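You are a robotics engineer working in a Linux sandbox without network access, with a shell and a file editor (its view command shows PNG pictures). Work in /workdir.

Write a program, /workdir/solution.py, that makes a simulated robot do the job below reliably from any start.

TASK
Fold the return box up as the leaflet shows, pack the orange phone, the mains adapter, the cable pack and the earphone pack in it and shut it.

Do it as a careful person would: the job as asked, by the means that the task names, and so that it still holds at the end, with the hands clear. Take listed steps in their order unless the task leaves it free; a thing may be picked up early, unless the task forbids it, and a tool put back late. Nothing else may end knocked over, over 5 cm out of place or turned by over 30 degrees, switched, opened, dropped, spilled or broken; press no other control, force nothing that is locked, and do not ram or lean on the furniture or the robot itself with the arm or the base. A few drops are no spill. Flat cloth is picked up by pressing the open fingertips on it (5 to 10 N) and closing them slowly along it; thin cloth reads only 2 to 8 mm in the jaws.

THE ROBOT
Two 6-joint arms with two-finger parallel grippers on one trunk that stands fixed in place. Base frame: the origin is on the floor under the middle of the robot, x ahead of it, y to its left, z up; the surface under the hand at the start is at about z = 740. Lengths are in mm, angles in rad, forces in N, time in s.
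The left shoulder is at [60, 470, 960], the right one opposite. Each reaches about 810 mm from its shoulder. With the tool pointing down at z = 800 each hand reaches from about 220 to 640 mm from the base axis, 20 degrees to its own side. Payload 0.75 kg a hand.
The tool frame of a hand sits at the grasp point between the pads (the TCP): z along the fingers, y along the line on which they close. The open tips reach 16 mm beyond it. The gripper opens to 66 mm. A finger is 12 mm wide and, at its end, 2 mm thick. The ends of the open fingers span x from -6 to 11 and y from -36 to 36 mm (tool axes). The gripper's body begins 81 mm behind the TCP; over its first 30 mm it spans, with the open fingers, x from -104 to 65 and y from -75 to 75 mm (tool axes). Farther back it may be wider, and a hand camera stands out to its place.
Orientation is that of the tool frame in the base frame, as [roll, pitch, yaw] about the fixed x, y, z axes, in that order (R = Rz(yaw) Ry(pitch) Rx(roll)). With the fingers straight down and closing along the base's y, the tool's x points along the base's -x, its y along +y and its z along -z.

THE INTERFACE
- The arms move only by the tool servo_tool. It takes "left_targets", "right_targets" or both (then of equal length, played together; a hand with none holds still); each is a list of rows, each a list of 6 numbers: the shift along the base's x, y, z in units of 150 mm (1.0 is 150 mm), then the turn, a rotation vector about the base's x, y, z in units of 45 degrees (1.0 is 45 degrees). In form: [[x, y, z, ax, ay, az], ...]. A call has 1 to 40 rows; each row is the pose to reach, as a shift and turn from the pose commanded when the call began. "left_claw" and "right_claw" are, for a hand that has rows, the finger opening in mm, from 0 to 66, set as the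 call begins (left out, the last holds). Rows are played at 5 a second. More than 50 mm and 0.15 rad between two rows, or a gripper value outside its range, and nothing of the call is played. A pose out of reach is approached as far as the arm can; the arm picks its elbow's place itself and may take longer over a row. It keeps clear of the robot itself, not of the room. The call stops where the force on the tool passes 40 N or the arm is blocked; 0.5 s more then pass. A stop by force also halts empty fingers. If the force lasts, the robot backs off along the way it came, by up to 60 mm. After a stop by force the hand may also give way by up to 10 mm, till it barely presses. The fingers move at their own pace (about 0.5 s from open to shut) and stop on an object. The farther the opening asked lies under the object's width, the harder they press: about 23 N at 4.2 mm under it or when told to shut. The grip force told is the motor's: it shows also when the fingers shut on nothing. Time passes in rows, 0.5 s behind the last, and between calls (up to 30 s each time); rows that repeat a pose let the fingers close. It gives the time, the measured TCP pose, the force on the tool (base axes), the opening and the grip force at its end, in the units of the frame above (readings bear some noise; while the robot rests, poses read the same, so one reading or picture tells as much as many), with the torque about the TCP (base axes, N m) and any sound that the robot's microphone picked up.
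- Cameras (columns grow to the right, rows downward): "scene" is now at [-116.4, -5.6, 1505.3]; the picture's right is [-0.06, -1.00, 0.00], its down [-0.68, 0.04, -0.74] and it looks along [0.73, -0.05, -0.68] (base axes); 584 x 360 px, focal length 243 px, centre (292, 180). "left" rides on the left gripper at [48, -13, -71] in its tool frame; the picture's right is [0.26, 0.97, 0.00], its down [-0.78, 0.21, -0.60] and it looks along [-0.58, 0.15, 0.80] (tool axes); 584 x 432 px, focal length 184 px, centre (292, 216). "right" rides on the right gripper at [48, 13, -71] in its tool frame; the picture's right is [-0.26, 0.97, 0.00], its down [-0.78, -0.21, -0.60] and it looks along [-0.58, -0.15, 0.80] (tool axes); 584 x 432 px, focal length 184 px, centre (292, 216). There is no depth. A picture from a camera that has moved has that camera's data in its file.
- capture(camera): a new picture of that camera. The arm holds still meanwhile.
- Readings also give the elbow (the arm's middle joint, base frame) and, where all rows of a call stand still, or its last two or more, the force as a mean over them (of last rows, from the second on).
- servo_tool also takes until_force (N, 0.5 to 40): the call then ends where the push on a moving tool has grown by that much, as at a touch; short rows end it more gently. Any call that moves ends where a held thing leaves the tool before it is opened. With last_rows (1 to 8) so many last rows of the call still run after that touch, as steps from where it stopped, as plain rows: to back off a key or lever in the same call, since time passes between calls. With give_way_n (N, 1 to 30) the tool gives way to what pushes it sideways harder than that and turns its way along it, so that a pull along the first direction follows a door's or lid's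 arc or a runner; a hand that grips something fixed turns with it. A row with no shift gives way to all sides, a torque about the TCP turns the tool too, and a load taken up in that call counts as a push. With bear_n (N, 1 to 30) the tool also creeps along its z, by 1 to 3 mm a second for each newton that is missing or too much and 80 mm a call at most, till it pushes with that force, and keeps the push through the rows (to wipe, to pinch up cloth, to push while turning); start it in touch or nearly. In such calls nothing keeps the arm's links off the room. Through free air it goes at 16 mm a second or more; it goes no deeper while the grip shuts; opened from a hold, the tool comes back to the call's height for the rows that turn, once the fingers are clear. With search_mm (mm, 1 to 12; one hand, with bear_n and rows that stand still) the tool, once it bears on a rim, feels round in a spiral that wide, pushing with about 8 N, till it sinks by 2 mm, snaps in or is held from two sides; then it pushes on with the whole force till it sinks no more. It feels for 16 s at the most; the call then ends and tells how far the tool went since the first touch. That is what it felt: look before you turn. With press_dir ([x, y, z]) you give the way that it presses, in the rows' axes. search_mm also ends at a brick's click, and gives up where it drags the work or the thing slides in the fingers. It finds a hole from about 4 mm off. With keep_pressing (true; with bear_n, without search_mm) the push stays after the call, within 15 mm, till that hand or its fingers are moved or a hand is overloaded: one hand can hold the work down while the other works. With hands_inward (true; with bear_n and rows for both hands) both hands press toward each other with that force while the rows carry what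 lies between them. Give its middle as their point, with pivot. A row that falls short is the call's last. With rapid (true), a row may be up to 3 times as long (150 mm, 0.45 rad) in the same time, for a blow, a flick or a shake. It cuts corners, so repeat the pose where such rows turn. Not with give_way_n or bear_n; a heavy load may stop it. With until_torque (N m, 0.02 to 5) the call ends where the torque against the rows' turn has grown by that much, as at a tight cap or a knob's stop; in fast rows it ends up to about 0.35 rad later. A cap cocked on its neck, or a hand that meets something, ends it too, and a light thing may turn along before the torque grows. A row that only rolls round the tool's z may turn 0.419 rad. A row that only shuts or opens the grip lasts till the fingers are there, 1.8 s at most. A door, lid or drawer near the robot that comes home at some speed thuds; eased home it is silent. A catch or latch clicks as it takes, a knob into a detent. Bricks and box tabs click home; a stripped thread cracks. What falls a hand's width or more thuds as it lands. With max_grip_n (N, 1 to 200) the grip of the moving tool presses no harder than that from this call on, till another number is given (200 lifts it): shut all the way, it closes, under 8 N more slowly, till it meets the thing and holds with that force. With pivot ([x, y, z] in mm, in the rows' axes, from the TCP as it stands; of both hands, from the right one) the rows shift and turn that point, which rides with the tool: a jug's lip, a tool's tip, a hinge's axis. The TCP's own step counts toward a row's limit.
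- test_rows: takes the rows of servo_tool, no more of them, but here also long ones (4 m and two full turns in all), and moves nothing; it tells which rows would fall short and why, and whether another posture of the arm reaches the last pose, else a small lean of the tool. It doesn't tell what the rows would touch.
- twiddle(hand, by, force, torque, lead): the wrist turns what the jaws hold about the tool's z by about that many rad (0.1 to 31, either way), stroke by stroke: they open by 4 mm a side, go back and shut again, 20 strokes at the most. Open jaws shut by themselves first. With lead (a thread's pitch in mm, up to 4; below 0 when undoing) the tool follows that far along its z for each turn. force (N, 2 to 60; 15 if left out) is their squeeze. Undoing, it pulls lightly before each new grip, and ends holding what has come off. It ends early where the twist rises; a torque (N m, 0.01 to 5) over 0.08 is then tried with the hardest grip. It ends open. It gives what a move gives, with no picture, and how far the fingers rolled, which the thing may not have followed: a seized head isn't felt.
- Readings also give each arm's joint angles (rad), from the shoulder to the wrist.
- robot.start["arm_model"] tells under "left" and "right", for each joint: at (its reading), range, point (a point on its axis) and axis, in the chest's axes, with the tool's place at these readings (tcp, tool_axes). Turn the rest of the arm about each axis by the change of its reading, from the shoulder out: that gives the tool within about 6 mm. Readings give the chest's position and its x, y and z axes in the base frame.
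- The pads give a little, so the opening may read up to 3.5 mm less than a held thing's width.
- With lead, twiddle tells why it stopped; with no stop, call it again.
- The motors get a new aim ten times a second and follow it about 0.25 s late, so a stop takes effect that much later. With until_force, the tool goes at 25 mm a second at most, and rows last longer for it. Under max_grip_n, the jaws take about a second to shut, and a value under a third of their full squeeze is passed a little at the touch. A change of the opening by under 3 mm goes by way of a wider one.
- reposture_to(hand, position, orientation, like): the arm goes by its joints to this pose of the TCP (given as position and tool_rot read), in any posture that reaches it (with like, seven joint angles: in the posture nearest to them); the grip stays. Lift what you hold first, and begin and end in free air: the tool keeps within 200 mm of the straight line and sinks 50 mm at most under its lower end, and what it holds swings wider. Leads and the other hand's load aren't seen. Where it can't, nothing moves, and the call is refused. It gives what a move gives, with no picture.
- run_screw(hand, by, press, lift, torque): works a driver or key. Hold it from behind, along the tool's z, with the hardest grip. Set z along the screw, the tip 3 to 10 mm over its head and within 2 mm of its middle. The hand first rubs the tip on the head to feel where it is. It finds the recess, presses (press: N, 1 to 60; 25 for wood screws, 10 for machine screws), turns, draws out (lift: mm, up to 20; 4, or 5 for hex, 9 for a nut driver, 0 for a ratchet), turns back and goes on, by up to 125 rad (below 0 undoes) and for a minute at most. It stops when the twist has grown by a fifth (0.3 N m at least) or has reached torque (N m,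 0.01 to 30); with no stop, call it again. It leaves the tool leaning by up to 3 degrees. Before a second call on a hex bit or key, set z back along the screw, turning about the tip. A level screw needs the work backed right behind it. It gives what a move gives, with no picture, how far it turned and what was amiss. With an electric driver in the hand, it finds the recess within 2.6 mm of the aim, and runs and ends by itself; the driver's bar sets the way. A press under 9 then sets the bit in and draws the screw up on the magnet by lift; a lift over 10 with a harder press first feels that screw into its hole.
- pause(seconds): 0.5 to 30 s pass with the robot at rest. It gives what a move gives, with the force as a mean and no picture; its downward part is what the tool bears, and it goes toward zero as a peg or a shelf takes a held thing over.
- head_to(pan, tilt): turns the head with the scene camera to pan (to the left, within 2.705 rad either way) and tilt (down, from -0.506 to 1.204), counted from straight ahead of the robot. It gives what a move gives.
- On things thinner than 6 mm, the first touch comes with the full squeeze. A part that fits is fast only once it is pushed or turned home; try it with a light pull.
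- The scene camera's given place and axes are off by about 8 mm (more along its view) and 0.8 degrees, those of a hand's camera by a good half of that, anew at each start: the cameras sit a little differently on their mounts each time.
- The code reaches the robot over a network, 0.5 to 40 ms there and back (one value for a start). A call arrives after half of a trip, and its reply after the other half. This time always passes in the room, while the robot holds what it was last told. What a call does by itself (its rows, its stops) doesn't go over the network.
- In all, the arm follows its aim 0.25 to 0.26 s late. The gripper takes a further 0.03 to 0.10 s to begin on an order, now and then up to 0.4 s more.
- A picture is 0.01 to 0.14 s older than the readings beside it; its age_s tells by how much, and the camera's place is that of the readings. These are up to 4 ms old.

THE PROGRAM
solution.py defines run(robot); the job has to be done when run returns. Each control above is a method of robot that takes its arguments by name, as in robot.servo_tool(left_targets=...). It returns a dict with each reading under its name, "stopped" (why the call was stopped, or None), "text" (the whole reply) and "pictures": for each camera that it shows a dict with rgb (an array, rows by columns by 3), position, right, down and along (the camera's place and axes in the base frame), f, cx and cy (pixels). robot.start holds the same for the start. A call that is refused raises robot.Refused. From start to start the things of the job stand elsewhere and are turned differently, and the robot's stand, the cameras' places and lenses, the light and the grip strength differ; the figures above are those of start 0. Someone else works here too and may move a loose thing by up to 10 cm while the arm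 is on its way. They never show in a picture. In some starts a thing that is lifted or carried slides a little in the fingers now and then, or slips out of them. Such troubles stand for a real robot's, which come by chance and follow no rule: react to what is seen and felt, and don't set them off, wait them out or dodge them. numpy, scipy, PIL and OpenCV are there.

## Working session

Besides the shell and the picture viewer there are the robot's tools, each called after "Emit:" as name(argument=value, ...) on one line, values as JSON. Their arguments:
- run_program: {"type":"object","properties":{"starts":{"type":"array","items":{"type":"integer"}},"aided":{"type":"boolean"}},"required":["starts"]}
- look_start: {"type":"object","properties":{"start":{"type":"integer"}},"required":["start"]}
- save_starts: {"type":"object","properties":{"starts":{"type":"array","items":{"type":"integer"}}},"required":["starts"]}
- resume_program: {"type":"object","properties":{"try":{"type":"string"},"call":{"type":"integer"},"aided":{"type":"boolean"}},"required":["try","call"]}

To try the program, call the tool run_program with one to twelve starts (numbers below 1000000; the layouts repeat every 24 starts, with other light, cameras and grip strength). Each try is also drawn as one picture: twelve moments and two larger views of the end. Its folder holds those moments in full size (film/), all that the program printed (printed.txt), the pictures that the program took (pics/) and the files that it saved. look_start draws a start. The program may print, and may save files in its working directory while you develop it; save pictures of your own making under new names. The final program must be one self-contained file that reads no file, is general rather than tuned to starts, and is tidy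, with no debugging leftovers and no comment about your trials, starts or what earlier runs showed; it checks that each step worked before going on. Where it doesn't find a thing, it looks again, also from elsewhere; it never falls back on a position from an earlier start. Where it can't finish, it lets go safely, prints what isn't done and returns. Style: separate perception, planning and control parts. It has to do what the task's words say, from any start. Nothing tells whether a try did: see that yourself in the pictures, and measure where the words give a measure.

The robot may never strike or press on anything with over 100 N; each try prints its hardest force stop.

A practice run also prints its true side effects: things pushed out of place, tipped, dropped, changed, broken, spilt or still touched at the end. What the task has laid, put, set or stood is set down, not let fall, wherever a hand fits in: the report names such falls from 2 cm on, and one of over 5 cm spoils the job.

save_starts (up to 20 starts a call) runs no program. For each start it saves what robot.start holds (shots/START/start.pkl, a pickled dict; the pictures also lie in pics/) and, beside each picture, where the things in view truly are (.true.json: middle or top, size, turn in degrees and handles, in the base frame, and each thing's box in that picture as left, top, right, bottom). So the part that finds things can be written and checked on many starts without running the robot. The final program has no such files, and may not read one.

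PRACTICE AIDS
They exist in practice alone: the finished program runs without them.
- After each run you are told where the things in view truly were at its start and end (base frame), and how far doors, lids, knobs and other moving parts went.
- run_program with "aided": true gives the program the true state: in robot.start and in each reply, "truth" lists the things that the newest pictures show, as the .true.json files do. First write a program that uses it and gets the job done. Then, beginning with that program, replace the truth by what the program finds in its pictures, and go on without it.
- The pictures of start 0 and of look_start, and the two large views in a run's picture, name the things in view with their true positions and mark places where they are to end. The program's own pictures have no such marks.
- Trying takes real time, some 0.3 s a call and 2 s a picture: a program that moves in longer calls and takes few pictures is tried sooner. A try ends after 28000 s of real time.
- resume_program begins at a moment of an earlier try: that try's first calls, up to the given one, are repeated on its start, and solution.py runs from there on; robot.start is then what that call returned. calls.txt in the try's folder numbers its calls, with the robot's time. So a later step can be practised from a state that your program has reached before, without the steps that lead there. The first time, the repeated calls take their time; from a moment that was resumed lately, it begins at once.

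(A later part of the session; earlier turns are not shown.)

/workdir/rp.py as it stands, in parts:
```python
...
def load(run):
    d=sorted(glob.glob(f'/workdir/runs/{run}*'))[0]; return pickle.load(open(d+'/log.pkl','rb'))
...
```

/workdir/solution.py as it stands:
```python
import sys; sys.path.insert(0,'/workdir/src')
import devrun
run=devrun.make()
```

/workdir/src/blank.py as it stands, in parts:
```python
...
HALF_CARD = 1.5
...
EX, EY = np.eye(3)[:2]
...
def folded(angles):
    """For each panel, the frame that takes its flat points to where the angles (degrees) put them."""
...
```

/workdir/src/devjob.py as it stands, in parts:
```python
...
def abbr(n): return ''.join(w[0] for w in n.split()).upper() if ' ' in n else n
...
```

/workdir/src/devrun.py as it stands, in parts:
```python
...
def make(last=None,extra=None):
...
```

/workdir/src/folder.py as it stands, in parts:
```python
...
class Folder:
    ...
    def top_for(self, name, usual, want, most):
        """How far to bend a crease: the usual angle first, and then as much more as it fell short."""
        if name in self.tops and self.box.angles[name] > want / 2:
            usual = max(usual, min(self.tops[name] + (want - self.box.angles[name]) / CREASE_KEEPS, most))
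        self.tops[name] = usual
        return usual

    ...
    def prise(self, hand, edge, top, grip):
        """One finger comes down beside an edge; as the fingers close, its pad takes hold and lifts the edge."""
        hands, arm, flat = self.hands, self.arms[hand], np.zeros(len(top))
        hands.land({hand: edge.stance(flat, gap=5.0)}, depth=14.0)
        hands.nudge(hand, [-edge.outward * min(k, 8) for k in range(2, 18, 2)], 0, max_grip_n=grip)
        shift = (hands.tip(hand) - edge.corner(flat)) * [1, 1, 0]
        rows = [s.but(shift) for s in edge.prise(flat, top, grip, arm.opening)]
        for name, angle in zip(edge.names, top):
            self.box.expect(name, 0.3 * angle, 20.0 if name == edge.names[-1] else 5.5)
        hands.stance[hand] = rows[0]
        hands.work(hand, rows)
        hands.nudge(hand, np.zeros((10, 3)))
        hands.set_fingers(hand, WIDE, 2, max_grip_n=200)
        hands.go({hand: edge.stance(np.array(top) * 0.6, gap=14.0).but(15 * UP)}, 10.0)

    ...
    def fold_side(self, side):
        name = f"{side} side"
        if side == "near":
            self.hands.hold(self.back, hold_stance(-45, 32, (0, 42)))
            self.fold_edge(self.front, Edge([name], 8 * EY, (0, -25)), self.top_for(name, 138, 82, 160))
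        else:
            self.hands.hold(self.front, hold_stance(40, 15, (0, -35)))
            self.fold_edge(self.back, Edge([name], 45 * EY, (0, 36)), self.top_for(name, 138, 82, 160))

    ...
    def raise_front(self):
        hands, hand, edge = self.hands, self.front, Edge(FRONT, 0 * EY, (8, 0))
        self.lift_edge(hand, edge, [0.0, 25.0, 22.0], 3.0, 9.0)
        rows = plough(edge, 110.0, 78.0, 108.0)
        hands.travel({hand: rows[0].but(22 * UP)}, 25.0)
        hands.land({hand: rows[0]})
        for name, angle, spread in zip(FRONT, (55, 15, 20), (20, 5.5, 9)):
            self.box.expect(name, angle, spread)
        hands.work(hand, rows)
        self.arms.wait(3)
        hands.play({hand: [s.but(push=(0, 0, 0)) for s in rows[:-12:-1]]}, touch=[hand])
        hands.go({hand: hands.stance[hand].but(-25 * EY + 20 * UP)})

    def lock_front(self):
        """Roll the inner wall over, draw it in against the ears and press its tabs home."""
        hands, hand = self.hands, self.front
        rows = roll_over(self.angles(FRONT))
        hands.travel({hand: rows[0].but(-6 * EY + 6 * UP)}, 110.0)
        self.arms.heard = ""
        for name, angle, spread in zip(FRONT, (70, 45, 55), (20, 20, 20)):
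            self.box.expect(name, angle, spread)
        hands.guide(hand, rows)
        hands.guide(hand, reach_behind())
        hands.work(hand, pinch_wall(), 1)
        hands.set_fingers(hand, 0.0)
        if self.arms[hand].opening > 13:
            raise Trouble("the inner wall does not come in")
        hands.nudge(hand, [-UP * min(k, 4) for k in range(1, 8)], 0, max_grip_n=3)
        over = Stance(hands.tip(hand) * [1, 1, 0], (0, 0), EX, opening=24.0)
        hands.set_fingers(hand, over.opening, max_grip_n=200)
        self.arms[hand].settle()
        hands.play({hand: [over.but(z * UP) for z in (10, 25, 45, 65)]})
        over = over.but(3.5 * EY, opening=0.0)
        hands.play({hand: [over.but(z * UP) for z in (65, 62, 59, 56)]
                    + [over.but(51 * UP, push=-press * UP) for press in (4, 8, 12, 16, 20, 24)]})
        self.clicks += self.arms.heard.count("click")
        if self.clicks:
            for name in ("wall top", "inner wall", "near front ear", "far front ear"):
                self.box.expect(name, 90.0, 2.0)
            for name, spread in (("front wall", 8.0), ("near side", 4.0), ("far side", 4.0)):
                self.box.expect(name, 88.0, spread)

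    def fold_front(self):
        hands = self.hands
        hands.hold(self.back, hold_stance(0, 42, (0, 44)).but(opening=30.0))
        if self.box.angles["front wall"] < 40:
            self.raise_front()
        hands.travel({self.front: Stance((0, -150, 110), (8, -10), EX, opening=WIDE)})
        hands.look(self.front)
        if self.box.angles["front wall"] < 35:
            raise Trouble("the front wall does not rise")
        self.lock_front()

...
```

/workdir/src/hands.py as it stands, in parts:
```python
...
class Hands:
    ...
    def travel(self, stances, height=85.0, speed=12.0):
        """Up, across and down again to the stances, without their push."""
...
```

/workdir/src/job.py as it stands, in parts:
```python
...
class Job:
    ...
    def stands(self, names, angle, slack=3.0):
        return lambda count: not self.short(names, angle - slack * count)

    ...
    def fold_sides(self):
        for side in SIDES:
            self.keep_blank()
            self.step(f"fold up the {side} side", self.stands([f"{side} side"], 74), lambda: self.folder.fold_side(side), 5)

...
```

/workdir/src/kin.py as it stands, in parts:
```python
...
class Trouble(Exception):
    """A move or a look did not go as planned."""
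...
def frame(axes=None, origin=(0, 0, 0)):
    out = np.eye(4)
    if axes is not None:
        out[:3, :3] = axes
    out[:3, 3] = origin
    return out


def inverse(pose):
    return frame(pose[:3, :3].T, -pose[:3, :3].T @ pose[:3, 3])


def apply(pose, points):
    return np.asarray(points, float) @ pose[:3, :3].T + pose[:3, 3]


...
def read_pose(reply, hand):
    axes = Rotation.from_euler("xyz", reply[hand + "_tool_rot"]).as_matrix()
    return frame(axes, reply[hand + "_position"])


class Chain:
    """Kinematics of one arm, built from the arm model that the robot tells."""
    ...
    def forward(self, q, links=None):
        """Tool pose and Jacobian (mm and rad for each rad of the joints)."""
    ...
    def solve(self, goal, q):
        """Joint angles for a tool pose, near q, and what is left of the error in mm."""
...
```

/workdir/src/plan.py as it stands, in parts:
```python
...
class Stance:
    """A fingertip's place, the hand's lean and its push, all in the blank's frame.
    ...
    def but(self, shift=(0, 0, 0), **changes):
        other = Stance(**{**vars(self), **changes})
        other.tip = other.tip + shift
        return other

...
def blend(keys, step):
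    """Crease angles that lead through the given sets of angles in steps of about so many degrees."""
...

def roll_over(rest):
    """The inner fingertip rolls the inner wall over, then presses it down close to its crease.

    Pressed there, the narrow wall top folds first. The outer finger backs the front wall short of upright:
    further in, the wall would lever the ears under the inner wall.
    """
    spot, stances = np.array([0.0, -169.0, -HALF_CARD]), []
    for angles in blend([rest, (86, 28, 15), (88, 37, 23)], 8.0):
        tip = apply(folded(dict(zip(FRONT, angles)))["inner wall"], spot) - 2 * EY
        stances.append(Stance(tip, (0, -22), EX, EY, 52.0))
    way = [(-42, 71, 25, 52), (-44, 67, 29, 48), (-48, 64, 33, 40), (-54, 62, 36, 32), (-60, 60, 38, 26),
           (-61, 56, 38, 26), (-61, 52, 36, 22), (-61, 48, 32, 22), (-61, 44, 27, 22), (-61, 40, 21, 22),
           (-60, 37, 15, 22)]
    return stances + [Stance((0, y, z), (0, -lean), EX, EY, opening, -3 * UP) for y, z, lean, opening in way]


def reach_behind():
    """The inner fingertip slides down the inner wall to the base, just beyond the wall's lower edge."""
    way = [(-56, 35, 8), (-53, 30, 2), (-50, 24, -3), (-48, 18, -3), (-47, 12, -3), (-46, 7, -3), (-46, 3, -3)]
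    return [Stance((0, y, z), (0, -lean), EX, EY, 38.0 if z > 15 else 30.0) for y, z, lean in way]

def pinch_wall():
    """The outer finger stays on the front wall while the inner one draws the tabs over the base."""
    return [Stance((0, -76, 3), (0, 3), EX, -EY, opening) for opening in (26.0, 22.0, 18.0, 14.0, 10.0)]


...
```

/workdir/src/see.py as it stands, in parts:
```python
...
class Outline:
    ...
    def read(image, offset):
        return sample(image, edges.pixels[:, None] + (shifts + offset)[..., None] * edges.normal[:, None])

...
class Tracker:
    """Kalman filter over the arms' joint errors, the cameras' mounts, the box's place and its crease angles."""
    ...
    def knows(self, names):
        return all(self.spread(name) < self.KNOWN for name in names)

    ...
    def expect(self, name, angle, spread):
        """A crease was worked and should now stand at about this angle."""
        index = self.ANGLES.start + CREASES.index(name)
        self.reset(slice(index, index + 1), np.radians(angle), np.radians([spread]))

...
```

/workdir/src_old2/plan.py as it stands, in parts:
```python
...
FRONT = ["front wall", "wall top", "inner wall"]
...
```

```bash
cd /workdir && cat > o.sh <<'EOF'
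#!/bin/bash
# o.sh RUN [from-pattern]: compact log
f=$(ls -d /workdir/runs/$1* | head -1)/out.txt
if [ -n "$2" ]; then sed -n "/$2/,\$p" $f; else tail -n +11 $f; fi | grep -v '^  File\|^    [~^ ]*$\|^    self\.\|^    raise\|^Traceback\|^$' | sed 's/ the commanded pose is now the//; s/(the reading.*the stop);//; s/stopped in row/row/; s/Trouble while trying to //' | cut -c1-170
EOF
chmod +x o.sh; for r in $(ls runs | sort | tail -2); do echo "## $r"; ./o.sh $r; done
```

```text
## 072_start0
  27s 181/0.97 e-6,-4,-0.0 
edge 245 home 412.0 lid 400.0
== get_ready call 27 clock 42 [408 26 165.4] 
- make room for the blank @27
  29r 34/0.97 e-8,-4,-0.0 pick
    item cable r [383, -351, 750] t0 e-7,-3,-0 [1.25]
  31r 23/0.96 e-8,-4,-0.1 pick
    item cable r [383, -351, 750] t0 e-7,-2,0 [1.25]
  42s 181/0.97 e-7,-4,-0.1 
== make_room call 42 clock 61 [408 26 165.4] 
- lay the blank straight @42
  45l 112/0.94 e-6,-3,-0.3 drag_blank
  60s 227/0.97 e-6,-1,-0.1 
== place_blank call 60 clock 87 [418 -0 178.8] 
- fold up the near side @60
  74l 100/0.94 e-7,-2,0.0 lift_edge
  92l 89/0.94 e-8,0,-0.1 NS8:8 lift_edge
  110l 67/0.93 e-8,-0,0.2 NS46:46 lift_edge
  118l 92/0.96 e-8,-3,0.1 NS77:78 fold_edge
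  123s 260/0.98 e-5,-3,0.1 
- fold up the far side @123
  138r 53/0.96 e-5,-0,-0.1 lift_edge
  154r 55/0.98 e-5,1,-0.2 FS13:10 lift_edge
  161r 61/0.97 e-5,-2,-0.2 FS73:73 fold_edge
  166s 263/0.97 e-4,-2,-0.1 
== fold_sides call 166 clock 246 [421 -8 177.6] NS77? FS73?
- fold in the front ears @166
  179l 53/0.94 e-5,-1,-0.1 swing_ears
  190l 80/0.97 e-6,-2,-0.1 NS74:75 NFE74:76 swing_ears
  193l 48/0.85 e-7,-2,0.0 swing_ears
  204l 75/0.96 e-7,-3,-0.2 FS70:72 FFE73:75 swing_ears
  209s 253/0.98 e-6,-2,-0.1 
- fold in the back ears @209
  224r 25/0.88 e-6,-2,-0.1 swing_ears
  236r 51/0.98 e-6,-2,-0.1 NS70:71 NBE91:92 swing_ears
  239r 23/0.87 e-4,-3,0.2 swing_ears
  251r 29/0.93 e-5,-3,0.2 FS67:68 FBE91:92 swing_ears
  256s 264/0.98 e-7,-2,0.0 NFE74?:68 
== fold_ears call 256 clock 382 [424 -10 177.3] NS70? NFE74? NBE91? FS67? FFE73? FBE91?
- lock the front wall @256
  271l 28/0.96 e-7,-2,-0.1 NFE73:68 lift_edge
  289l 26/1.00 e-7,-2,-0.1 FW8:9 WT25:6~4 IW4:25~3 NFE73:69 lift_edge
  311l 63/0.90 e-9,4,-0.3 FW49:59 WT26:13~4 IW4:9~3 NFE74:70 FBE90:86 fold_front
  !341 STOP row 1 (left hand): the force on the tool passed its limit at 40 N (the readings fold_front>lock_front
  !! lock the front wall: row 1 (left hand): the force on the tool passed its limit at 40 N  measured one
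  349s 218/0.97 e-3,-1,-0.1 WT48:49~4 IW4:55~20 NS78?:76 NFE78?:69 FS74?:73 
- lock the front wall @349
  362l 53/1.00 e-7,-1,-0.3 IW4:55~20 NFE77?:69 fold_front
  !396 STOP row 1 (left hand): the force on the tool passed its limit at 40 N (the readings fold_front>lock_front
  !! lock the front wall: row 1 (left hand): the force on the tool passed its limit at 40 N  measured one
  404s 246/0.97 e-3,-1,-0.1 WT57?:48~4 IW4:55~20 NFE85?:69 FFE84?:75 
- lock the front wall @404
  418l 83/0.83 e-6,-4,0.2 WT57:43 IW4:24~3 NFE85:69~3 FFE84:75~3 fold_front
  !447 STOP row 1 (left hand): the force on the tool passed its limit at 40 N (the readings fold_front>lock_front
  !! lock the front wall: row 1 (left hand): the force on the tool passed its limit at 40 N  measured one
  455s 215/0.93 e-5,-2,-0.1 FW42?:70~20 WT69:45~20 IW4:55~20 NFE85?:69 FFE84?:76~4 
- lock the front wall @455
  468l 32/1.00 e-7,-2,-0.1 WT69:45~20 IW4:55~20 NFE85:69~3 FFE84:75~4 fold_front
  521s 228/0.93 e-7,-1,-0.2 FW30?:70~20 WT156:45~20 IW20?:55~20 NS69?:68 NFE113?:69~4 FS67?:72 FFE108?:75~4 
- lock the front wall @521
  533l 37/0.81 e-6,17,-0.3 FW30:59 WT156:45~20 IW20:55~20 NFE113:68 FFE107:70~4 FBE90:87 fold_front
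  584s 209/0.90 e-8,4,0.4 FW17?:70~20 WT155:45~20 IW21?:55~20 NS64?:68 NFE94?:66 FS64?:66 FFE93?:70~4 
- lock the front wall @584
  597l 35/0.77 e-6,21,-0.1 FW17:58 WT155:45~20 IW21:55~20 NS64:69 NFE94:67 FFE93:65 fold_front
  648s 225/0.92 e-9,5,0.4 FW16?:70~20 WT155:45~20 IW21?:55~20 NS63?:68 NFE89?:64 FFE89?:63~3 
              self.folder.fold_front, 6)
    return _step(s,task,done,w,*a,**k)
job.Unfinished: could not lock the front wall
END [439 -12 174.7] FW16? WT155 IW21? NS63? NFE89? NBE90 FS63? FFE89? FBE90? ora[  70. -384.    6.] mai[-169. -305.   10.] cab[ 61. 378.   8.] ear[-220.  319.    8.]
## 072_start9
  27s 227/0.99 e6,4,0.1 
edge 256 home 388.0 lid 410.0
== get_ready call 27 clock 42 [463 -105 2.0] 
- make room for the blank @27
  29l 84/0.98 e6,5,-0.0 pick
    item orang l [497, 301, 748] t0 e6,4,-0 [1.25]
  31l 62/0.97 e6,4,-0.1 pick
    item orang l [497, 301, 748] t0 e6,4,0 [1.18]
  42s 227/0.99 e6,4,0.0 
- make room for the blank @42
  44l 0/0.00 none e6,4,0.1 pick
    item mains l [315, 342, 751] t0 e4,2,3 [0.79]
  46l 0/0.00 none e6,4,0.0 pick
    item mains l [315, 342, 751] t0 e4,2,3 [0.83]
  57s 227/0.99 e6,4,0.0 
== make_room call 57 clock 84 [463 -105 2.0] 
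- lay the blank straight @57
  60r 122/0.94 e7,5,0.0 drag_blank
  73s 178/0.97 e6,4,0.1 
- lay the blank straight @73
  76r 102/0.91 e6,3,0.0 drag_blank
  89s 175/0.96 e6,3,-0.1 
== place_blank call 89 clock 132 [380 -1 359.8] 
- fold up the near side @89
  103r 59/0.95 e3,3,-0.2 lift_edge
  124r 50/0.90 e4,2,-0.3 NS48:10~20 lift_edge
  128r 68/0.93 e5,2,-0.2 lift_edge
  136r 87/0.91 e5,3,-0.1 NS79:79 fold_edge
  141s 250/0.99 e7,3,0.1 
- fold up the far side @141
  158l 44/0.93 e6,1,-0.0 lift_edge
  174l 48/0.96 e6,0,0.2 FS14:14 lift_edge
  181l 54/0.93 e7,1,0.2 FS75:76 fold_edge
  186s 250/0.97 e8,2,0.0 
== fold_sides call 186 clock 276 [391 -4 0.9] NS79? NFE-1 NBE-1? FS75?
- fold in the front ears @186
  200r 50/0.90 e8,3,-0.3 swing_ears
  211r 75/0.97 e7,3,-0.1 NS76:77 NFE73:76 swing_ears
  214r 14/0.79 none e7,3,-0.2 swing_ears
  225r 40/0.97 e6,5,0.2 FS71:72 FFE74:75 swing_ears
  230s 243/0.99 e6,3,0.1 
- fold in the back ears @230
  246l 32/0.88 e7,-2,-0.2 swing_ears
  258l 59/0.97 e6,1,-0.3 NS70:69 NBE90:88 swing_ears
  261l 32/0.84 e7,2,0.5 swing_ears
  273l 55/0.95 e6,3,0.2 FS67:69 FBE92:93 swing_ears
  278s 213/0.98 e7,2,0.1 
== fold_ears call 278 clock 411 [394 -5 1.0] NS70? NFE73 NBE90? FS67? FFE74? FBE91?
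- lock the front wall @278
  293r 28/1.00 e6,3,-0.0 lift_edge
  311r 7/0.86 none e5,1,-0.2 WT27:7~6 IW5:7~20 lift_edge
  315r 16/0.94 e6,2,0.3 WT27:8~4 IW5:28~3 lift_edge
  338r 39/0.90 e6,5,0.1 FW47:50 WT28:15~4 IW5:14~3 fold_front
  !367 STOP row 1 (right hand): the force on the tool passed its limit at 40 N (the reading fold_front>lock_front
  !! lock the front wall: row 1 (right hand): the force on the tool passed its limit at 40 N  measured one
  375s 193/0.95 e10,2,-0.0 FW50?:70~20 WT53?:45~20 IW5?:55~20 NS79?:77 NFE78?:77 FS75?:76 
- lock the front wall @375
  389r 47/0.36 FAIL e9,3,-0.1 FW50:70~20 WT53:45~20 IW5:55~20 fold_front
  !! lock the front wall: the box is not where it was
  397s 242/0.94 e9,4,-0.1 FW49?:56 IW5?:55~20 
- lock the front wall @397
  409r 24/1.00 e5,3,-0.1 FW49:54 IW5:55~20 FBE91:88 fold_front
  !444 STOP row 1 (right hand): the force on the tool passed its limit at 40 N (the reading fold_front>lock_front
  !! lock the front wall: row 1 (right hand): the force on the tool passed its limit at 40 N  measured one
  452s 189/0.94 e8,-1,-0.2 FW39?:70~20 WT64?:45~20 IW5?:55~20 NFE73?:77 
- lock the front wall @452
  466r 47/0.34 FAIL e6,-0,-0.3 FW39:70~20 WT64:45~20 IW5:55~20 NFE73:77~3 fold_front
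  !! lock the front wall: the box is not where it was
  474s 191/0.95 e7,3,-0.1 FW40?:70~20 WT64?:45~20 IW5?:55~20 NFE73?:77 
- lock the front wall @474
  486r 49/0.35 FAIL e6,4,-0.0 FW40:70~20 WT64:45~20 IW5:55~20 NFE73:77~3 fold_front
  !! lock the front wall: the box is not where it was
  494s 197/0.96 e7,2,-0.0 FW40?:70~20 WT64?:45~20 IW5?:55~20 
- lock the front wall @494
  507r 47/0.36 FAIL e6,3,0.0 FW40:70~20 WT64:45~20 IW5:55~20 fold_front
  !! lock the front wall: the box is not where it was
  515s 201/0.94 e8,3,-0.1 FW40?:70~20 WT64?:45~20 IW5?:55~20 FBE91:87 
              self.folder.fold_front, 6)
    return _step(s,task,done,w,*a,**k)
job.Unfinished: could not lock the front wall
END [406 46 3.4] FW40? WT64? IW5? NS78? NFE73? NBE90 FS76? FFE74? FBE91 ora[-198.  276.    6.] mai[ 81. 323.  10.] cab[-219. -436.    8.] ear[ 110. -416.    8.]
```

```bash
cd /workdir && stat -c '%y %n' runs/072_start0/{solution.py,get_ready.snap,fold_ears.snap,log.pkl,film.png} runs/072_start9/{get_ready.snap,log.pkl} runs/071*/{get_ready.snap,log.pkl} | cut -c12-19,36-; grep -n "def fold_front" -A62 src_old2/job.py | cut -c1-220; for r in runs/04[5-9]* runs/05*; do grep -l "click" $r/out.txt; done 2>/dev/null
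```

```text
15:01:38 runs/072_start0/solution.py
15:02:06 runs/072_start0/get_ready.snap
15:06:36 runs/072_start0/fold_ears.snap
15:12:27 runs/072_start0/log.pkl
00:00:00 runs/072_start0/film.png
15:02:10 runs/072_start9/get_ready.snap
15:10:36 runs/072_start9/log.pkl
14:19:20 runs/071_start0/get_ready.snap
14:25:38 runs/071_start0/log.pkl
runs/057_start0/out.txt
```

```bash
cd /workdir && grep -n "def .*front\|def .*roll\|def .*lock\|def .*tuck" src_old2/job.py; sed -n '/def raise_front/,/def slide/p' src_old2/job.py | cut -c1-200 | head -70; cut -c1-150 runs/057_start0/out.txt | head -70
```

```text
134:    def lift_front(self):
144:    def raise_front(self):
154:    def roll_front(self):
173:    def lock_front(self):
    def raise_front(self):
        hands, hand, edge = self.hands, self.front, Edge(FRONT, 0 * EY, (8, 0))
        rows = plough(edge, 110, 78, 108)
        hands.land({hand: rows[0].but(push=(0, 0, 0))}, 25); self.rep('landed')
        self.steps(hand, rows, 4, FRONT, touch=[hand])
        hands.play({hand: rows[-1:]}, rest=15); self.rep('top')
        hands.play({hand: [s.but(push=(0, 0, 0)) for s in rows[:-12:-1]]}, touch=[hand]); self.look(); self.rep('back')
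        hands.go({hand: hands.stance[hand].but(-25 * EY + 20 * UP)})
        if 'dry' in os.getcwd(): self.box.angles.update(zip(FRONT, (55, 15, 20)))

    def roll_front(self):
        hands, hand = self.hands, self.front
        rows = roll_over([self.box.angles[n] for n in FRONT])
        hands.travel({hand: rows[0].but(-6 * EY + 6 * UP, push=(0, 0, 0))}, 80)
        out = []
        def after(err, extra):
            self.look(); t = hands.tip(hand); a = self.box.angles
            if t[2] < 78 and t[1] > -70: out.append('/'.join(f"{a[x]:.0f}" for x in FRONT) + f" e{max(a['near front ear'], a['far front ear']):.0f}s{a['far side']:.0f}@{t[1]:.0f},{t[2]:.0f}p{extra[1]:
        hands.guide(hand, rows, after=after); say('  ', *out); self.rep('down')

    def tab(self):
        a = self.box.angles
        t = apply(folded(a)['inner wall'], [0, -179.5, 0])
        return '/'.join(f"{a[x]:.0f}" for x in FRONT) + f" T{t[1]:.1f},{t[2]:.1f}"

    def sounds(self):
        x = [x for x in self.arms.reply['text'].split('\n') if not re.match(r'(clock|left|right|chest|head|truth)', x) and x.strip()]
        if x: say(x)

    def lock_front(self):
        hands, hand = self.hands, self.front
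        hands.guide(hand, reach_behind())
        self.look(); self.rep('behind')
        self.steps(hand, pinch_wall(), 1, FRONT, touch=[hand])
        hands.nudge(hand, [(0, 0, 0)] * 3, 0); self.look(); self.rep('pinched')
        assert self.arms[hand].opening < 12
        hands.nudge(hand, [(0, 0, -1), (0, 0, -2), (0, 0, -3)] + [(0, 0, -4)] * 4, 0, max_grip_n=3)
        centre = hands.tip(hand) * [1, 1, 0]
        hands.nudge(hand, [(0, 0, 0)] * 3, 24, max_grip_n=200)
        over = Stance(centre, (0, 0), EX, opening=24); hands.stance[hand] = over; self.arms[hand].settle()
        hands.play({hand: [over.but(z * UP) for z in (10, 25, 45, 65)]})
        over = over.but(3.5 * EY, opening=0)
        hands.play({hand: [over.but(z * UP) for z in (65, 62, 59, 56)] + [over.but(51 * UP, push=-p * UP) for p in (4, 8, 12, 16, 20, 24)]}); self.sounds()
        hands.rise(HANDS, 90); self.look('scene'); assert self.box.angles['wall top'] > 78 or 'dry' in os.getcwd()

    def spot(self, x, y, yaw=0.0):
        """A place for the box; y and yaw count toward the front's side."""
        sign = 1 if self.front == 'left' else -1
        return frame(rot(UP * np.radians(-yaw * sign)) @ np.diag([-1.0, -sign, 1]), [x, sign * y, TABLE_Z + HALF_CARD])

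    def slide_box(self, goal, let_go=True):
87/92/22 T-23.2,31.6 @-55,43 p2,-7 w41.6 g0 x-1 t0
90/98/26 T-25.8,21.3 @-51,37 p3,-12 w41.6 g1 x-1 t0
90/98/41 T-34.6,10.9 @-47,25 p2,-12 w42.2 g2 x-1 t0
90/98/52 T-42.1,5.5 @-47,15 p1,-10 w42.2 g2 x-1 t0
90/98/55 T-44.2,4.4 @-46,9 p1,-8 w41.9 g1 x-1 t0
90/98/56 T-45.1,4.0 @-45,5 p1,-7 w41.9 g1 x-1 t0
89/97/55 T-44.2,4.6 @-44,-0 p0,-4 w41.9 g1 x-1 t0
89/97/54 T-43.2,5.3 @-43,-0 p-0,-2 w41.9 g1 x-1 t0
88/96/52 T-41.2,7.1 @-63,3 p0,0 w42.6 g2 x-1 t0
90/70/110 T-67.5,1.8 @-70,3 p0,0 w8.6 g23 x-2 t0
90/73/107 T-67.5,1.5 @-70,3 p0,0 w9.3 g4 x-2 t0
90/74/107 T-67.5,1.5 @-70,3 p0,0 w9.3 g4 x-2 t0
90/76/103 T-66.3,1.3 @-71,3 p0,0 w24.3 g0 x-2 t0
90/77/102 T-66.2,1.2 @-72,66 p0,0 w24.3 g0 x-2 t0
90/77/102 T-66.2,1.2 @-66,56 p0,0 w0.0 g17 x-2 t0
90/80/99 T-66.2,0.8 @-67,49 p1,7 w0.0 g17 x-2 t0
90/80/99 T-66.2,0.7 @-67,49 p-0,8 w0.0 g17 x-2 t0
['heard: click, click']
90/80/99 T-66.3,0.7 @-67,49 p-2,13 w0.0 g17 x-2 t0
90/81/98 T-66.2,0.7 @-67,49 p-3,14 w0.0 g17 x-2 t0
90/83/96 T-66.3,0.4 @-67,49 p-4,17 w0.0 g17 x-2 t0
89/85/94 T-66.3,0.2 @-67,48 p-1,17 w0.0 g17 x-2 t0
89/85/94 T-66.3,0.2 @-68,92 p0,0 w0.0 g17 x-2 t0
== lock_front call 288 clock 392.9 out [386 -2 177.8] FW89 WT85 IW94 NS89 NFE89? NBE79 FS89 FFE90 FBE81
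```

```bash
cd /workdir && sed -n '134,143p' src_old2/job.py | cut -c1-200; grep -h "lift_front\|raise_front\|roll_front\|lock_front" runs/0[456]*/out.txt | cut -c1-150 | tail -22; grep -h "^down" -B1 runs/0[56]*/out.txt | cut -c1-420 | tail -6; cat > tr.py <<'EOF'
"""tr.py RUN a b names: per-call tool pos in box frame"""
from rp import *
st,calls,looks=load(sys.argv[1]); a,b=int(sys.argv[2]),int(sys.argv[3]); h=sys.argv[4]; names=[n for n in CREASES if abbr(n) in sys.argv[5:]]
ch=Chain(pickle.load(open('/workdir/shots/0/start.pkl','rb')),h) if 'arm_model' not in st else Chain(st,h)
for n,name,w,r,ang,place in calls:
    if a<=n<=b and name!='capture':
        lk=[l for l in looks if l['n']<=n] or looks[:1]; lk=lk[-1]; s=lk.get('after',lk['snap']['state']); off=s[Tracker.JOINTS[h]]
        q=ch.solve(read_pose(r,h),np.array(r[h+'_joint angles'])[ch.used])[0]; T=ch.forward(q+off)[0]
        est=frame(rot(UP*(s[38]-np.pi/2))@np.diag([lk['snap']['mirror'],1,1]),[*s[36:38],741.5]); e=est[:3,3]-lk['true'].place[:3,3]
        P=inverse(frame(place[:3,:3],place[:3,3]+e))@T; w_=r[h+'_gripper_width']
        tips=apply(P,[[4,-w_/2,16],[4,w_/2,16]]); F=place[:3,:3].T@np.array(r[h+'_contact_force'])
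        print(n,w.split('>')[-1][:10],*[','.join(f'{x:.0f}' for x in t) for t in (tips if w_>3 else tips[:1])],f'w{w_:.0f} F',','.join(f'{x:.0f}' for x in F),'/'.join(f'{ang[k]:.0f}' for k in names),f'b{place[0,3]:.0f},{place[1,3]:.0f}')
EOF
python tr.py 072_start0 312 341 left FW WT IW NFE NS
```

```text
    def lift_front(self):
        hands = self.hands
        hands.travel({self.front: Stance((0, -170, 90), (0, 0), EX)})
        hands.hold(self.back, hold_stance(0, 42, (0, 44)).but(opening=30)); self.look()
        hand, edge = self.front, Edge(FRONT, 0 * EY, (8, 0))
        for attempt in range(5):
            if edge.corner([self.box.angles[n] for n in edge.names])[2] > 3: break
            if attempt == 4: raise RuntimeError('prise')
            self.prise(hand, edge, [0, 25, 22], 9, 25 if attempt else 85)

== roll_front call 279 clock 390.2 out [401 -67 174.7] FW65 WT23 IW24 NS78 NFE83 NBE79 FS78 FFE82 FBE81
== lift_front call 227 clock 340.3 out [386 -1 178.3] WT1 IW30 NS75 NFE71 NBE79 FS71 FFE74 FBE82
== roll_front call 263 clock 376.1 out [382 -7 178.4] IW23 NS75 NFE71 NBE79 FS71 FFE74 FBE81
== lift_front call 223 clock 323.0 out [385 -1 178.1] FW5 WT21 IW11 NS75 NFE71 NBE79 FS71 FFE74 FBE82
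== raise_front call 242 clock 349.4 out [385 -1 178.1] FW50 WT21 IW11 NS72 NFE73 NBE79 FS72 FFE75 FBE82
== roll_front call 273 clock 379.6 out [387 -33 175.9] FW54 WT29 IW16 NS78 NFE79 NBE79 FS78 FFE78 FBE81
== roll_front call 274 clock 386.0 out [385 -30 177.2] FW65 WT40 IW19 NS78 NFE83 NBE79 FS78 FFE83 FBE81
== roll_front call 280 clock 384.7 out [388 -13 175.7] FW51 WT54 IW33 NS78 NFE78? NBE79 FS78 FFE77 FBE81
== roll_front call 278 clock 384.1 out [385 -0 176.9] FW52 WT29 IW62 NS78 NFE78? NBE78 FS78 FFE78 FBE81
== lock_front call 318 clock 432.1 out [388 0 176.5] FW52 WT30 IW62 NS78 NFE78? NBE78 FS78 FFE78 FBE81
== roll_front call 276 clock 380.5 out [385 -0 178.4] FW51 WT30 IW69 NS78 NFE78? NBE79 FS78 FFE77 FBE81
== roll_front call 281 clock 387.7 out [386 -2 177.8] FW51 WT39 IW66 NS78 NFE78? NBE79 FS78 FFE77 FBE81
== roll_front call 274 clock 378.5 out [386 -2 177.9] FW50 WT53 IW33 NS78 NFE77 NBE79 FS78 FFE77 FBE81
== roll_front call 265 clock 369.4 out [385 -1 178.1] FW78 WT86 IW24 NS90 NFE89 NBE79 FS90 FFE89 FBE81
== lock_front call 282 clock 385.6 out [386 -1 178.3] FW51 WT57 IW35 NS78 NFE78? NBE79 FS78 FFE77 FBE81
== lock_front call 286 clock 385.7 out [385 0 178.6] FW89 WT96 IW63 NS90 NFE89? NBE79 FS90 FFE90 FBE81
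== lock_front call 284 clock 388.2 out [387 -2 177.8] FW90 WT74 IW104 NS88 NFE89? NBE79 FS88 FFE90 FBE81
== lock_front call 288 clock 392.9 out [386 -2 177.8] FW89 WT85 IW94 NS89 NFE89? NBE79 FS89 FFE90 FBE81
  File "/workdir/src/job.py", line 177, in lock_front
== lock_front call 282 clock 388.9 out [381 9 177.1 t2 z827] FW85 WT62 IW74 BW-5 NS88 NFE89? NBE79 FS88 FFE89 FBE81
  File "/workdir/src/job.py", line 179, in lock_front
== lock_front call 288 clock 396.8 out [386 0 178.0] FW90 WT80 IW98 NS89 NFE89? NBE79 FS89 FFE90 FBE81
--
free l[ 1 -72 116]F[-5 5 -5]w44g0 r[-3 16 73]F[-6 -5 -2]w0g19    [379 -26 176] flap90
down l[ 0 -72 117]F[-4 4 -3]w44g0 r[-2 13 72]F[ 9 11 22]w0g18    [379 -26 176] BW90 lid73 flap95
--
free l[ -3 -67 105]F[ 2 -2 -7]w44g0 r[-3 86 27]F[2 3 4]w66g0    [385 13 177] lid80 flap92
down l[ -2 -43 45]F[-2 3 4]w66g0 r[-3 85 26]F[1 2 3]w66g0    [385 13 177] BW90 lid92 flap88 NBE93 FBE93
312 lock_front -2,-111,121 -2,-176,110 w66 F 0,-1,-7 49/26/4/71/74/0 b426,-11
313 lock_front 1,-117,111 0,-165,92 w52 F -1,2,3 49/26/4/71/74/0 b426,-11
314 lock_front -1,-119,93 -2,-167,74 w52 F -3,2,4 49/26/4/71/74/0 b426,-11
315 lock_front -1,-113,87 -1,-161,68 w52 F 10,-6,2 49/26/4/71/74/0 b426,-11
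316 lock_front -2,-105,91 -2,-153,71 w52 F 11,-8,1 54/26/4/71/74/0 b426,-11
317 lock_front -1,-96,93 -2,-143,73 w52 F 10,-8,0 60/26/4/71/77/0 b426,-11
318 lock_front -1,-88,94 -1,-136,74 w52 F 10,-7,1 64/27/4/71/79/0 b426,-11
319 lock_front -2,-78,94 -2,-126,75 w52 F 11,-8,0 68/29/5/71/81/0 b426,-11
320 lock_front -1,-69,92 -1,-117,73 w52 F 12,-9,1 74/30/5/71/83/0 b426,-11
321 lock_front -0,-62,91 -1,-110,71 w52 F 10,-9,2 78/31/5/71/85/0 b426,-11
322 lock_front -0,-53,89 -0,-101,70 w52 F 11,-9,2 82/32/6/71/86/0 b426,-11
323 lock_front -0,-48,87 -0,-96,67 w52 F 10,-9,4 83/36/8/71/89/0 b426,-11
324 lock_front -1,-44,83 -1,-92,63 w52 F 10,-9,5 86/38/8/71/94/0 b426,-11
325 lock_front -1,-40,80 -2,-89,60 w52 F 10,-9,4 88/40/9/71/98/0 b426,-11
326 lock_front 1,-43,70 -0,-91,49 w52 F -4,3,7 90/43/10/73/102/0 b426,-11
327 lock_front 1,-42,68 -0,-85,44 w49 F -7,6,7 90/46/11/74/103/0 b426,-11
328 lock_front 0,-46,66 -1,-81,44 w41 F -9,8,7 85/51/13/75/98/0 b426,-11
329 lock_front 0,-54,67 -1,-81,48 w33 F -9,7,1 80/52/12/76/89/0 b426,-11
330 lock_front -1,-59,67 -2,-80,51 w27 F -7,5,3 77/52/11/76/86/0 b426,-11
331 lock_front -2,-59,61 -3,-81,44 w28 F 3,-2,15 79/57/11/77/90/0 b426,-11
332 lock_front -2,-57,59 -3,-76,45 w24 F 10,-7,14 80/64/12/78/95/0 b426,-11
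333 lock_front -2,-57,58 -3,-78,45 w24 F 11,-7,15 80/67/12/79/96/0 b426,-11
334 lock_front -2,-60,56 -3,-81,45 w24 F 10,-7,17 76/72/12/81/93/0 b426,-11
335 lock_front -2,-60,56 -3,-82,47 w24 F 12,-8,19 76/74/12/81/94/0 b426,-11
336 lock_front -2,-59,55 -3,-81,49 w23 F 9,-8,19 77/77/12/82/95/0 b426,-11
337 lock_front -2,-49,52 -2,-87,46 w39 F 9,-7,12 87/79/11/86/108/0 b426,-11
338 lock_front -2,-45,49 -3,-84,46 w39 F 13,-10,19 91/84/11/90/110/0 b426,-11
339 lock_front -2,-45,49 -2,-83,50 w38 F 14,-11,22 91/84/11/90/110/0 b426,-11
340 lock_front -2,-45,48 -3,-82,49 w37 F 20,-17,27 91/85/11/90/110/0 b426,-11
341 lock_front -2,-45,49 -3,-77,51 w32 F 3,-4,5 91/86/10/90/106/0 b426,-11
```

```bash
cd /workdir && python - <<'EOF'
p='src/plan.py'; s=open(p).read()
a=s.index("def roll_over"); b=s.index("def pinch_wall")
s=s[:a]+'''def roll_over(rest):
    """The inner fingertip rolls the inner wall over the ears; the outer finger comes to back the front wall."""
    _, top, inner = rest
    stances = []
    for angles in blend([rest, (88, min(top + 14, 90), inner + 4), (89, 92, min(inner + 8, 50)), (89, 95, 55)], 7.0):
        place, slope = folded(dict(zip(FRONT, angles)))["inner wall"], sum(angles) - 180
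        tip = apply(place, [0, -162, -HALF_CARD]) - np.interp(slope, [-45, 0], [2, 0]) * EY
        lean = np.interp(slope, [0, 60], [26, 2])
        opening = 52.0 if slope < 0 else 4 * np.ceil((tip[1] + 77) / np.cos(np.radians(lean)) / 4)
        stances.append(Stance(tip, (0, -lean), EX, EY, opening, 2.5 * place[:3, 2] * (len(stances) > 0)))
    return stances


def reach_behind():
    """The inner fingertip slides down the inner wall to the base, just beyond the wall's lower edge."""
    return [Stance((0, y, z), (0, 3), EX, EY, 32.0) for y, z in ((-48, 17), (-47, 12), (-46, 7), (-46, 3))]


'''+s[b:]
open(p,'w').write(s)
p='src/folder.py'; s=open(p).read()
s=s.replace("self.top_for(name, 138, 82, 160)","self.top_for(name, 160, 92, 175)")
s=s.replace('''        for name, angle in zip(edge.names, top):
            self.box.expect(name, 0.3 * angle, 20.0 if name == edge.names[-1] else 5.5)
''','''        for name, angle in zip(edge.names, top):
            self.box.expect(name, 0.3 * angle, 20.0 if angle == max(top) else 5.0)
''')
s=s.replace('''        for name, angle, spread in zip(FRONT, (55, 15, 20), (20, 5.5, 9)):
            self.box.expect(name, angle, spread)
''','''        for name, angle, spread in zip(FRONT, [50.0] + self.angles(FRONT[1:]), (20.0, 5.0, 4.0)):
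            self.box.expect(name, angle, spread)
''')
s=s.replace('''        hands.travel({hand: rows[0].but(-6 * EY + 6 * UP)}, 110.0)''','''        hands.travel({hand: rows[0].but(-9 * EY + 5 * UP)}, 110.0)''')
s=s.replace("zip(FRONT, (70, 45, 55), (20, 20, 20))","zip(FRONT, (50, 46, 35), (5, 5, 25))")
s=s.replace('''        if self.box.angles["front wall"] < 35:
            raise Trouble("the front wall does not rise")''','''        if self.box.angles["front wall"] < 35 or not self.box.knows(FRONT):
            raise Trouble("the front wall is not seen to rise")''')
open(p,'w').write(s)
p='src/job.py'; s=open(p).read()
s=s.replace('self.stands([f"{side} side"], 74)','self.stands([f"{side} side"], 86)')
open(p,'w').write(s)
EOF
python dry.py 0 | grep 'front\|side\|calls'; cat > solution.py <<'EOF'
import sys; sys.path.insert(0,'/workdir/src')
import devrun
run=devrun.make('fold_front')
EOF
sed -i 's/self.folder.fold_front, 6)/self.folder.fold_front, 2)/' src/job.py
```

```text
  aside cable pack [ 383. -351.] -> [ 490. -388.] lean 8.0
0 598 calls edge 246 home 412.0 lid 400.0 q5 [np.float64(2.43), np.float64(2.6)]
     gap fold_side>fold_edge>play 14.03
     gap fold_front>lock_front>guide>play 20.4
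     gap fold_front>lock_front>work>play 21.33
```

Emit:
run_program(starts=[0,9,14], aided=true)

```text
start 0: the program ran to its end; ended at 467 s after 319 calls; force stops 0; side effects: none; picture: runs/073_start0/film.png
truly, at the start (base frame, mm): return box middle [408.0, 26.0, 741.0], turned 165.0 degrees; orange phone middle [404.0, 377.0, 748.0], turned 114.0 degrees; return box inside top [408.0, 24.0, 743.0], turned 165.0 degrees; mains adapter middle [635.0, 276.0, 751.0], turned 11.0 degrees; cable pack middle [383.0, -351.0, 750.0], turned -24.0 degrees; earphone pack middle [629.0, -350.0, 749.0], turned 174.0 degrees; return box right front ear middle [314.0, 154.0, 741.0], turned to -0.0 degrees (shut 90.0, open 0.0); return box right side middle [288.0, 57.0, 741.0], turned to 0.0 degrees (shut 90.0, open 0.0); return box front wall middle [433.0, 122.0, 741.0], turned to -0.0 degrees (shut 90.0, open 0.0); return box wall top middle [440.0, 149.0, 741.0], turned to -0.0 degrees (shut 90.0, open 0.0); return box inner wall middle [447.0, 175.0, 741.0], turned to -0.0 degrees (shut 90.0, open 0.0); return box lid middle [359.0, -160.0, 741.0], turned to -0.0 degrees (shut 90.0, open 0.0); return box right lid wing middle [249.0, -134.0, 741.0], turned to 0.0 degrees (shut 90.0, open 0.0); return box lid flap middle [337.0, -246.0, 741.0], turned to 0.0 degrees (shut 90.0, open 0.0); return box right back ear middle [264.0, -38.0, 741.0], turned to 0.0 degrees (shut 90.0, open 0.0); return box back wall middle [383.0, -70.0, 741.0], turned to -0.0 degrees (shut 90.0, open 0.0)
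truly, at the end (base frame, mm): return box middle [433.0, 5.0, 742.0], turned 176.0 degrees; return box inside top [433.0, 4.0, 743.0], turned 176.0 degrees; cable pack middle [333.0, -376.0, 750.0], turned -24.0 degrees; earphone pack middle [629.0, -350.0, 749.0], turned 174.0 degrees; return box lid flap middle [413.0, -275.0, 742.0], turned to 0.2 degrees (shut 90.0, open 0.0); return box right lid wing middle [306.0, -181.0, 742.0], turned to 0.1 degrees (shut 90.0, open 0.0); return box lid middle [419.0, -186.0, 742.0], turned to 0.0 degrees (shut 90.0, open 0.0); return box inner wall middle [444.0, 159.0, 743.0], turned to 1.2 degrees (shut 90.0, open 0.0); return box wall top middle [442.0, 132.0, 742.0], turned to 1.2 degrees (shut 90.0, open 0.0); return box right front ear middle [364.0, 87.0, 770.0], turned to 78.7 degrees (shut 90.0, open 0.0); return box right back ear middle [315.0, -84.0, 764.0], turned to -16.8 degrees (shut 90.0, open 0.0); return box front wall middle [440.0, 104.0, 742.0], turned to -0.0 degrees (shut 90.0, open 0.0); return box back wall middle [426.0, -93.0, 741.0], turned to 0.0 degrees (shut 90.0, open 0.0)
truly, parts that move: return box right front ear turns from 90 (shut) to 0 (open) degrees: -0 at the start, -38.8 to 137 on the way, 78.7 at the end; return box right side turns from 90 (shut) to 0 (open) degrees: 0 at the start, 0 to 149.4 on the way, 80.5 at the end; return box front wall turns from 90 (shut) to 0 (open) degrees: -0 at the start, -3.9 to 0.4 on the way, -0 at the end; return box wall top turns from 90 (shut) to 0 (open) degrees: -0 at the start, -0 to 1.4 on the way, 1.2 at the end; return box inner wall turns from 90 (shut) to 0 (open) degrees: -0 at the start, -0 to 1.3 on the way, 1.2 at the end; return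 box lid turns from 90 (shut) to 0 (open) degrees: -0 at the start, -0.3 to 0.1 on the way, 0 at the end; return box right lid wing turns from 90 (shut) to 0 (open) degrees: 0 at the start, 0 to 0.1 on the way, 0.1 at the end; return box lid flap turns from 90 (shut) to 0 (open) degrees: 0 at the start, 0 to 0.3 on the way, 0.2 at the end

start 9: the program ran to its end; ended at 606 s after 416 calls; force stops 0; side effects: none; picture: runs/073_start9/film.png
truly, at the start (base frame, mm): return box middle [463.0, -105.0, 741.0], turned 2.0 degrees; orange phone middle [497.0, 301.0, 748.0], turned 38.0 degrees; return box inside top [463.0, -103.0, 743.0], turned 2.0 degrees; mains adapter middle [315.0, 342.0, 751.0], turned 132.0 degrees; cable pack middle [650.0, -376.0, 750.0], turned 33.0 degrees; earphone pack middle [321.0, -376.0, 749.0], turned -45.0 degrees; return box left lid wing middle [343.0, 87.0, 741.0], turned to 0.0 degrees (shut 90.0, open 0.0); return box left back ear middle [336.0, -11.0, 741.0], turned to 0.0 degrees (shut 90.0, open 0.0); return box lid middle [456.0, 88.0, 741.0], turned to 0.0 degrees (shut 90.0, open 0.0); return box lid flap middle [453.0, 177.0, 741.0], turned to 0.0 degrees (shut 90.0, open 0.0); return box back wall middle [460.0, -6.0, 741.0], turned to -0.0 degrees (shut 90.0, open 0.0); return box left side middle [340.0, -109.0, 741.0], turned to 0.0 degrees (shut 90.0, open 0.0); return box left front ear middle [343.0, -209.0, 741.0], turned to -0.0 degrees (shut 90.0, open 0.0); return box right lid wing middle [569.0, 95.0, 741.0], turned to 0.0 degrees (shut 90.0, open 0.0); return box wall top middle [468.0, -231.0, 741.0], turned to -0.0 degrees (shut 90.0, open 0.0); return box front wall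 middle [467.0, -203.0, 741.0], turned to -0.0 degrees (shut 90.0, open 0.0)
truly, at the end (base frame, mm): return box middle [401.0, 13.0, 742.0], turned 3.0 degrees; return box inside top [400.0, 15.0, 743.0], turned 3.0 degrees; cable pack middle [650.0, -376.0, 750.0], turned 33.0 degrees; earphone pack middle [321.0, -376.0, 749.0], turned -45.0 degrees; return box lid middle [391.0, 205.0, 741.0], turned to 0.0 degrees (shut 90.0, open 0.0); return box right lid wing middle [503.0, 214.0, 742.0], turned to 0.1 degrees (shut 90.0, open 0.0); return box inner wall middle [408.0, -141.0, 742.0], turned to 1.0 degrees (shut 90.0, open 0.0); return box back wall middle [395.0, 111.0, 741.0], turned to 0.0 degrees (shut 90.0, open 0.0); return box left back ear middle [319.0, 79.0, 771.0], turned to 90.7 degrees (shut 90.0, open 0.0); return box wall top middle [407.0, -114.0, 742.0], turned to 0.4 degrees (shut 90.0, open 0.0); return box right back ear middle [501.0, 116.0, 766.0], turned to -10.6 degrees (shut 90.0, open 0.0); return box left front ear middle [328.0, -67.0, 772.0], turned to 79.8 degrees (shut 90.0, open 0.0); return box front wall middle [406.0, -86.0, 741.0], turned to -0.0 degrees (shut 90.0, open 0.0)
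truly, parts that move: return box left lid wing turns from 90 (shut) to 0 (open) degrees: 0 at the start, 0 to 0.2 on the way, 0.1 at the end; return box left back ear turns from 90 (shut) to 0 (open) degrees: 0 at the start, -37.7 to 157.5 on the way, 90.7 at the end; return box lid turns from 90 (shut) to 0 (open) degrees: 0 at the start, -0.2 to 0.1 on the way, 0 at the end; return box lid flap turns from 90 (shut) to 0 (open) degrees: 0 at the start, 0 to 0.3 on the way, 0.2 at the end; return box back wall turns from 90 (shut) to 0 (open) degrees: -0 at the start, -0.5 to 2.5 on the way, 0 at the end; return box left side turns from 90 (shut) to 0 (open) degrees: 0 at the start, 0 to 149.2 on the way, 77.2 at the end; return box left front ear turns from 90 (shut) to 0 (open) degrees: -0 at the start, -37.7 to 139.6 on the way, 79.8 at the end; return box right lid wing turns from 90 (shut) to 0 (open) degrees: 0 at the start, 0 to 0.2 on the way, 0.1 at the end

start 14: the program ran to its end; ended at 475 s after 324 calls; force stops 1, the hardest at 40 N; side effects: none; picture: runs/073_start14/film.png
truly, at the start (base frame, mm): return box middle [466.0, 14.0, 741.0], turned 176.0 degrees; orange phone middle [505.0, 328.0, 748.0], turned -56.0 degrees; return box inside top [466.0, 12.0, 743.0], turned 176.0 degrees; mains adapter middle [366.0, 284.0, 751.0], turned -82.0 degrees; cable pack middle [621.0, -261.0, 750.0], turned -107.0 degrees; earphone pack middle [500.0, -359.0, 749.0], turned 30.0 degrees; return box right front ear middle [349.0, 122.0, 741.0], turned to -0.0 degrees (shut 90.0, open 0.0); return box right back ear middle [336.0, -76.0, 741.0], turned to 0.0 degrees (shut 90.0, open 0.0); return box right side middle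 [342.0, 22.0, 741.0], turned to 0.0 degrees (shut 90.0, open 0.0); return box right lid wing middle [340.0, -173.0, 741.0], turned to 0.0 degrees (shut 90.0, open 0.0); return box front wall middle [472.0, 113.0, 741.0], turned to -0.0 degrees (shut 90.0, open 0.0); return box wall top middle [474.0, 141.0, 741.0], turned to -0.0 degrees (shut 90.0, open 0.0); return box back wall middle [459.0, -84.0, 741.0], turned to -0.0 degrees (shut 90.0, open 0.0); return box inner wall middle [476.0, 168.0, 741.0], turned to -0.0 degrees (shut 90.0, open 0.0); return box lid middle [453.0, -178.0, 741.0], turned to 0.0 degrees (shut 90.0, open 0.0); return box lid flap middle [447.0, -267.0, 741.0], turned to 0.0 degrees (shut 90.0, open 0.0)
truly, at the end (base frame, mm): return box middle [419.0, -8.0, 742.0], turned 177.0 degrees; return box inside top [419.0, -10.0, 744.0], turned 177.0 degrees; cable pack middle [621.0, -261.0, 750.0], turned -107.0 degrees; earphone pack middle [500.0, -359.0, 749.0], turned 30.0 degrees; return box lid flap middle [406.0, -289.0, 742.0], turned to 0.2 degrees (shut 90.0, open 0.0); return box right lid wing middle [297.0, -198.0, 742.0], turned to 0.2 degrees (shut 90.0, open 0.0); return box lid middle [410.0, -200.0, 742.0], turned to 0.0 degrees (shut 90.0, open 0.0); return box inner wall middle [426.0, 146.0, 742.0], turned to 1.2 degrees (shut 90.0, open 0.0); return box right back ear middle [304.0, -100.0, 764.0], turned to -16.7 degrees (shut 90.0, open 0.0); return box wall top middle [425.0, 119.0, 742.0], turned to 1.1 degrees (shut 90.0, open 0.0); return box back wall middle [414.0, -107.0, 742.0], turned to 0.4 degrees (shut 90.0, open 0.0); return box right front ear middle [348.0, 73.0, 771.0], turned to 76.9 degrees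 (shut 90.0, open 0.0); return box left back ear middle [520.0, -111.0, 765.0], turned to -11.2 degrees (shut 90.0, open 0.0); return box front wall middle [424.0, 91.0, 742.0], turned to -1.7 degrees (shut 90.0, open 0.0)
truly, parts that move: return box right front ear turns from 90 (shut) to 0 (open) degrees: -0 at the start, -38.6 to 134.2 on the way, 76.9 at the end; return box right back ear turns from 90 (shut) to 0 (open) degrees: 0 at the start, -38.5 to 0 on the way, -16.7 at the end; return box right side turns from 90 (shut) to 0 (open) degrees: 0 at the start, 0 to 149.4 on the way, 81.3 at the end; return box right lid wing turns from 90 (shut) to 0 (open) degrees: 0 at the start, 0 to 0.2 on the way, 0.2 at the end; return box front wall turns from 90 (shut) to 0 (open) degrees: -0 at the start, -13.4 to 0.3 on the way, -1.7 at the end; return box wall top turns from 90 (shut) to 0 (open) degrees: -0 at the start, -0 to 7.1 on the way, 1.1 at the end; return box back wall turns from 90 (shut) to 0 (open) degrees: -0 at the start, -0 to 3.4 on the way, 0.4 at the end; return box inner wall turns from 90 (shut) to 0 (open) degrees: -0 at the start, -0 to 3.2 on the way, 1.2 at the end
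```

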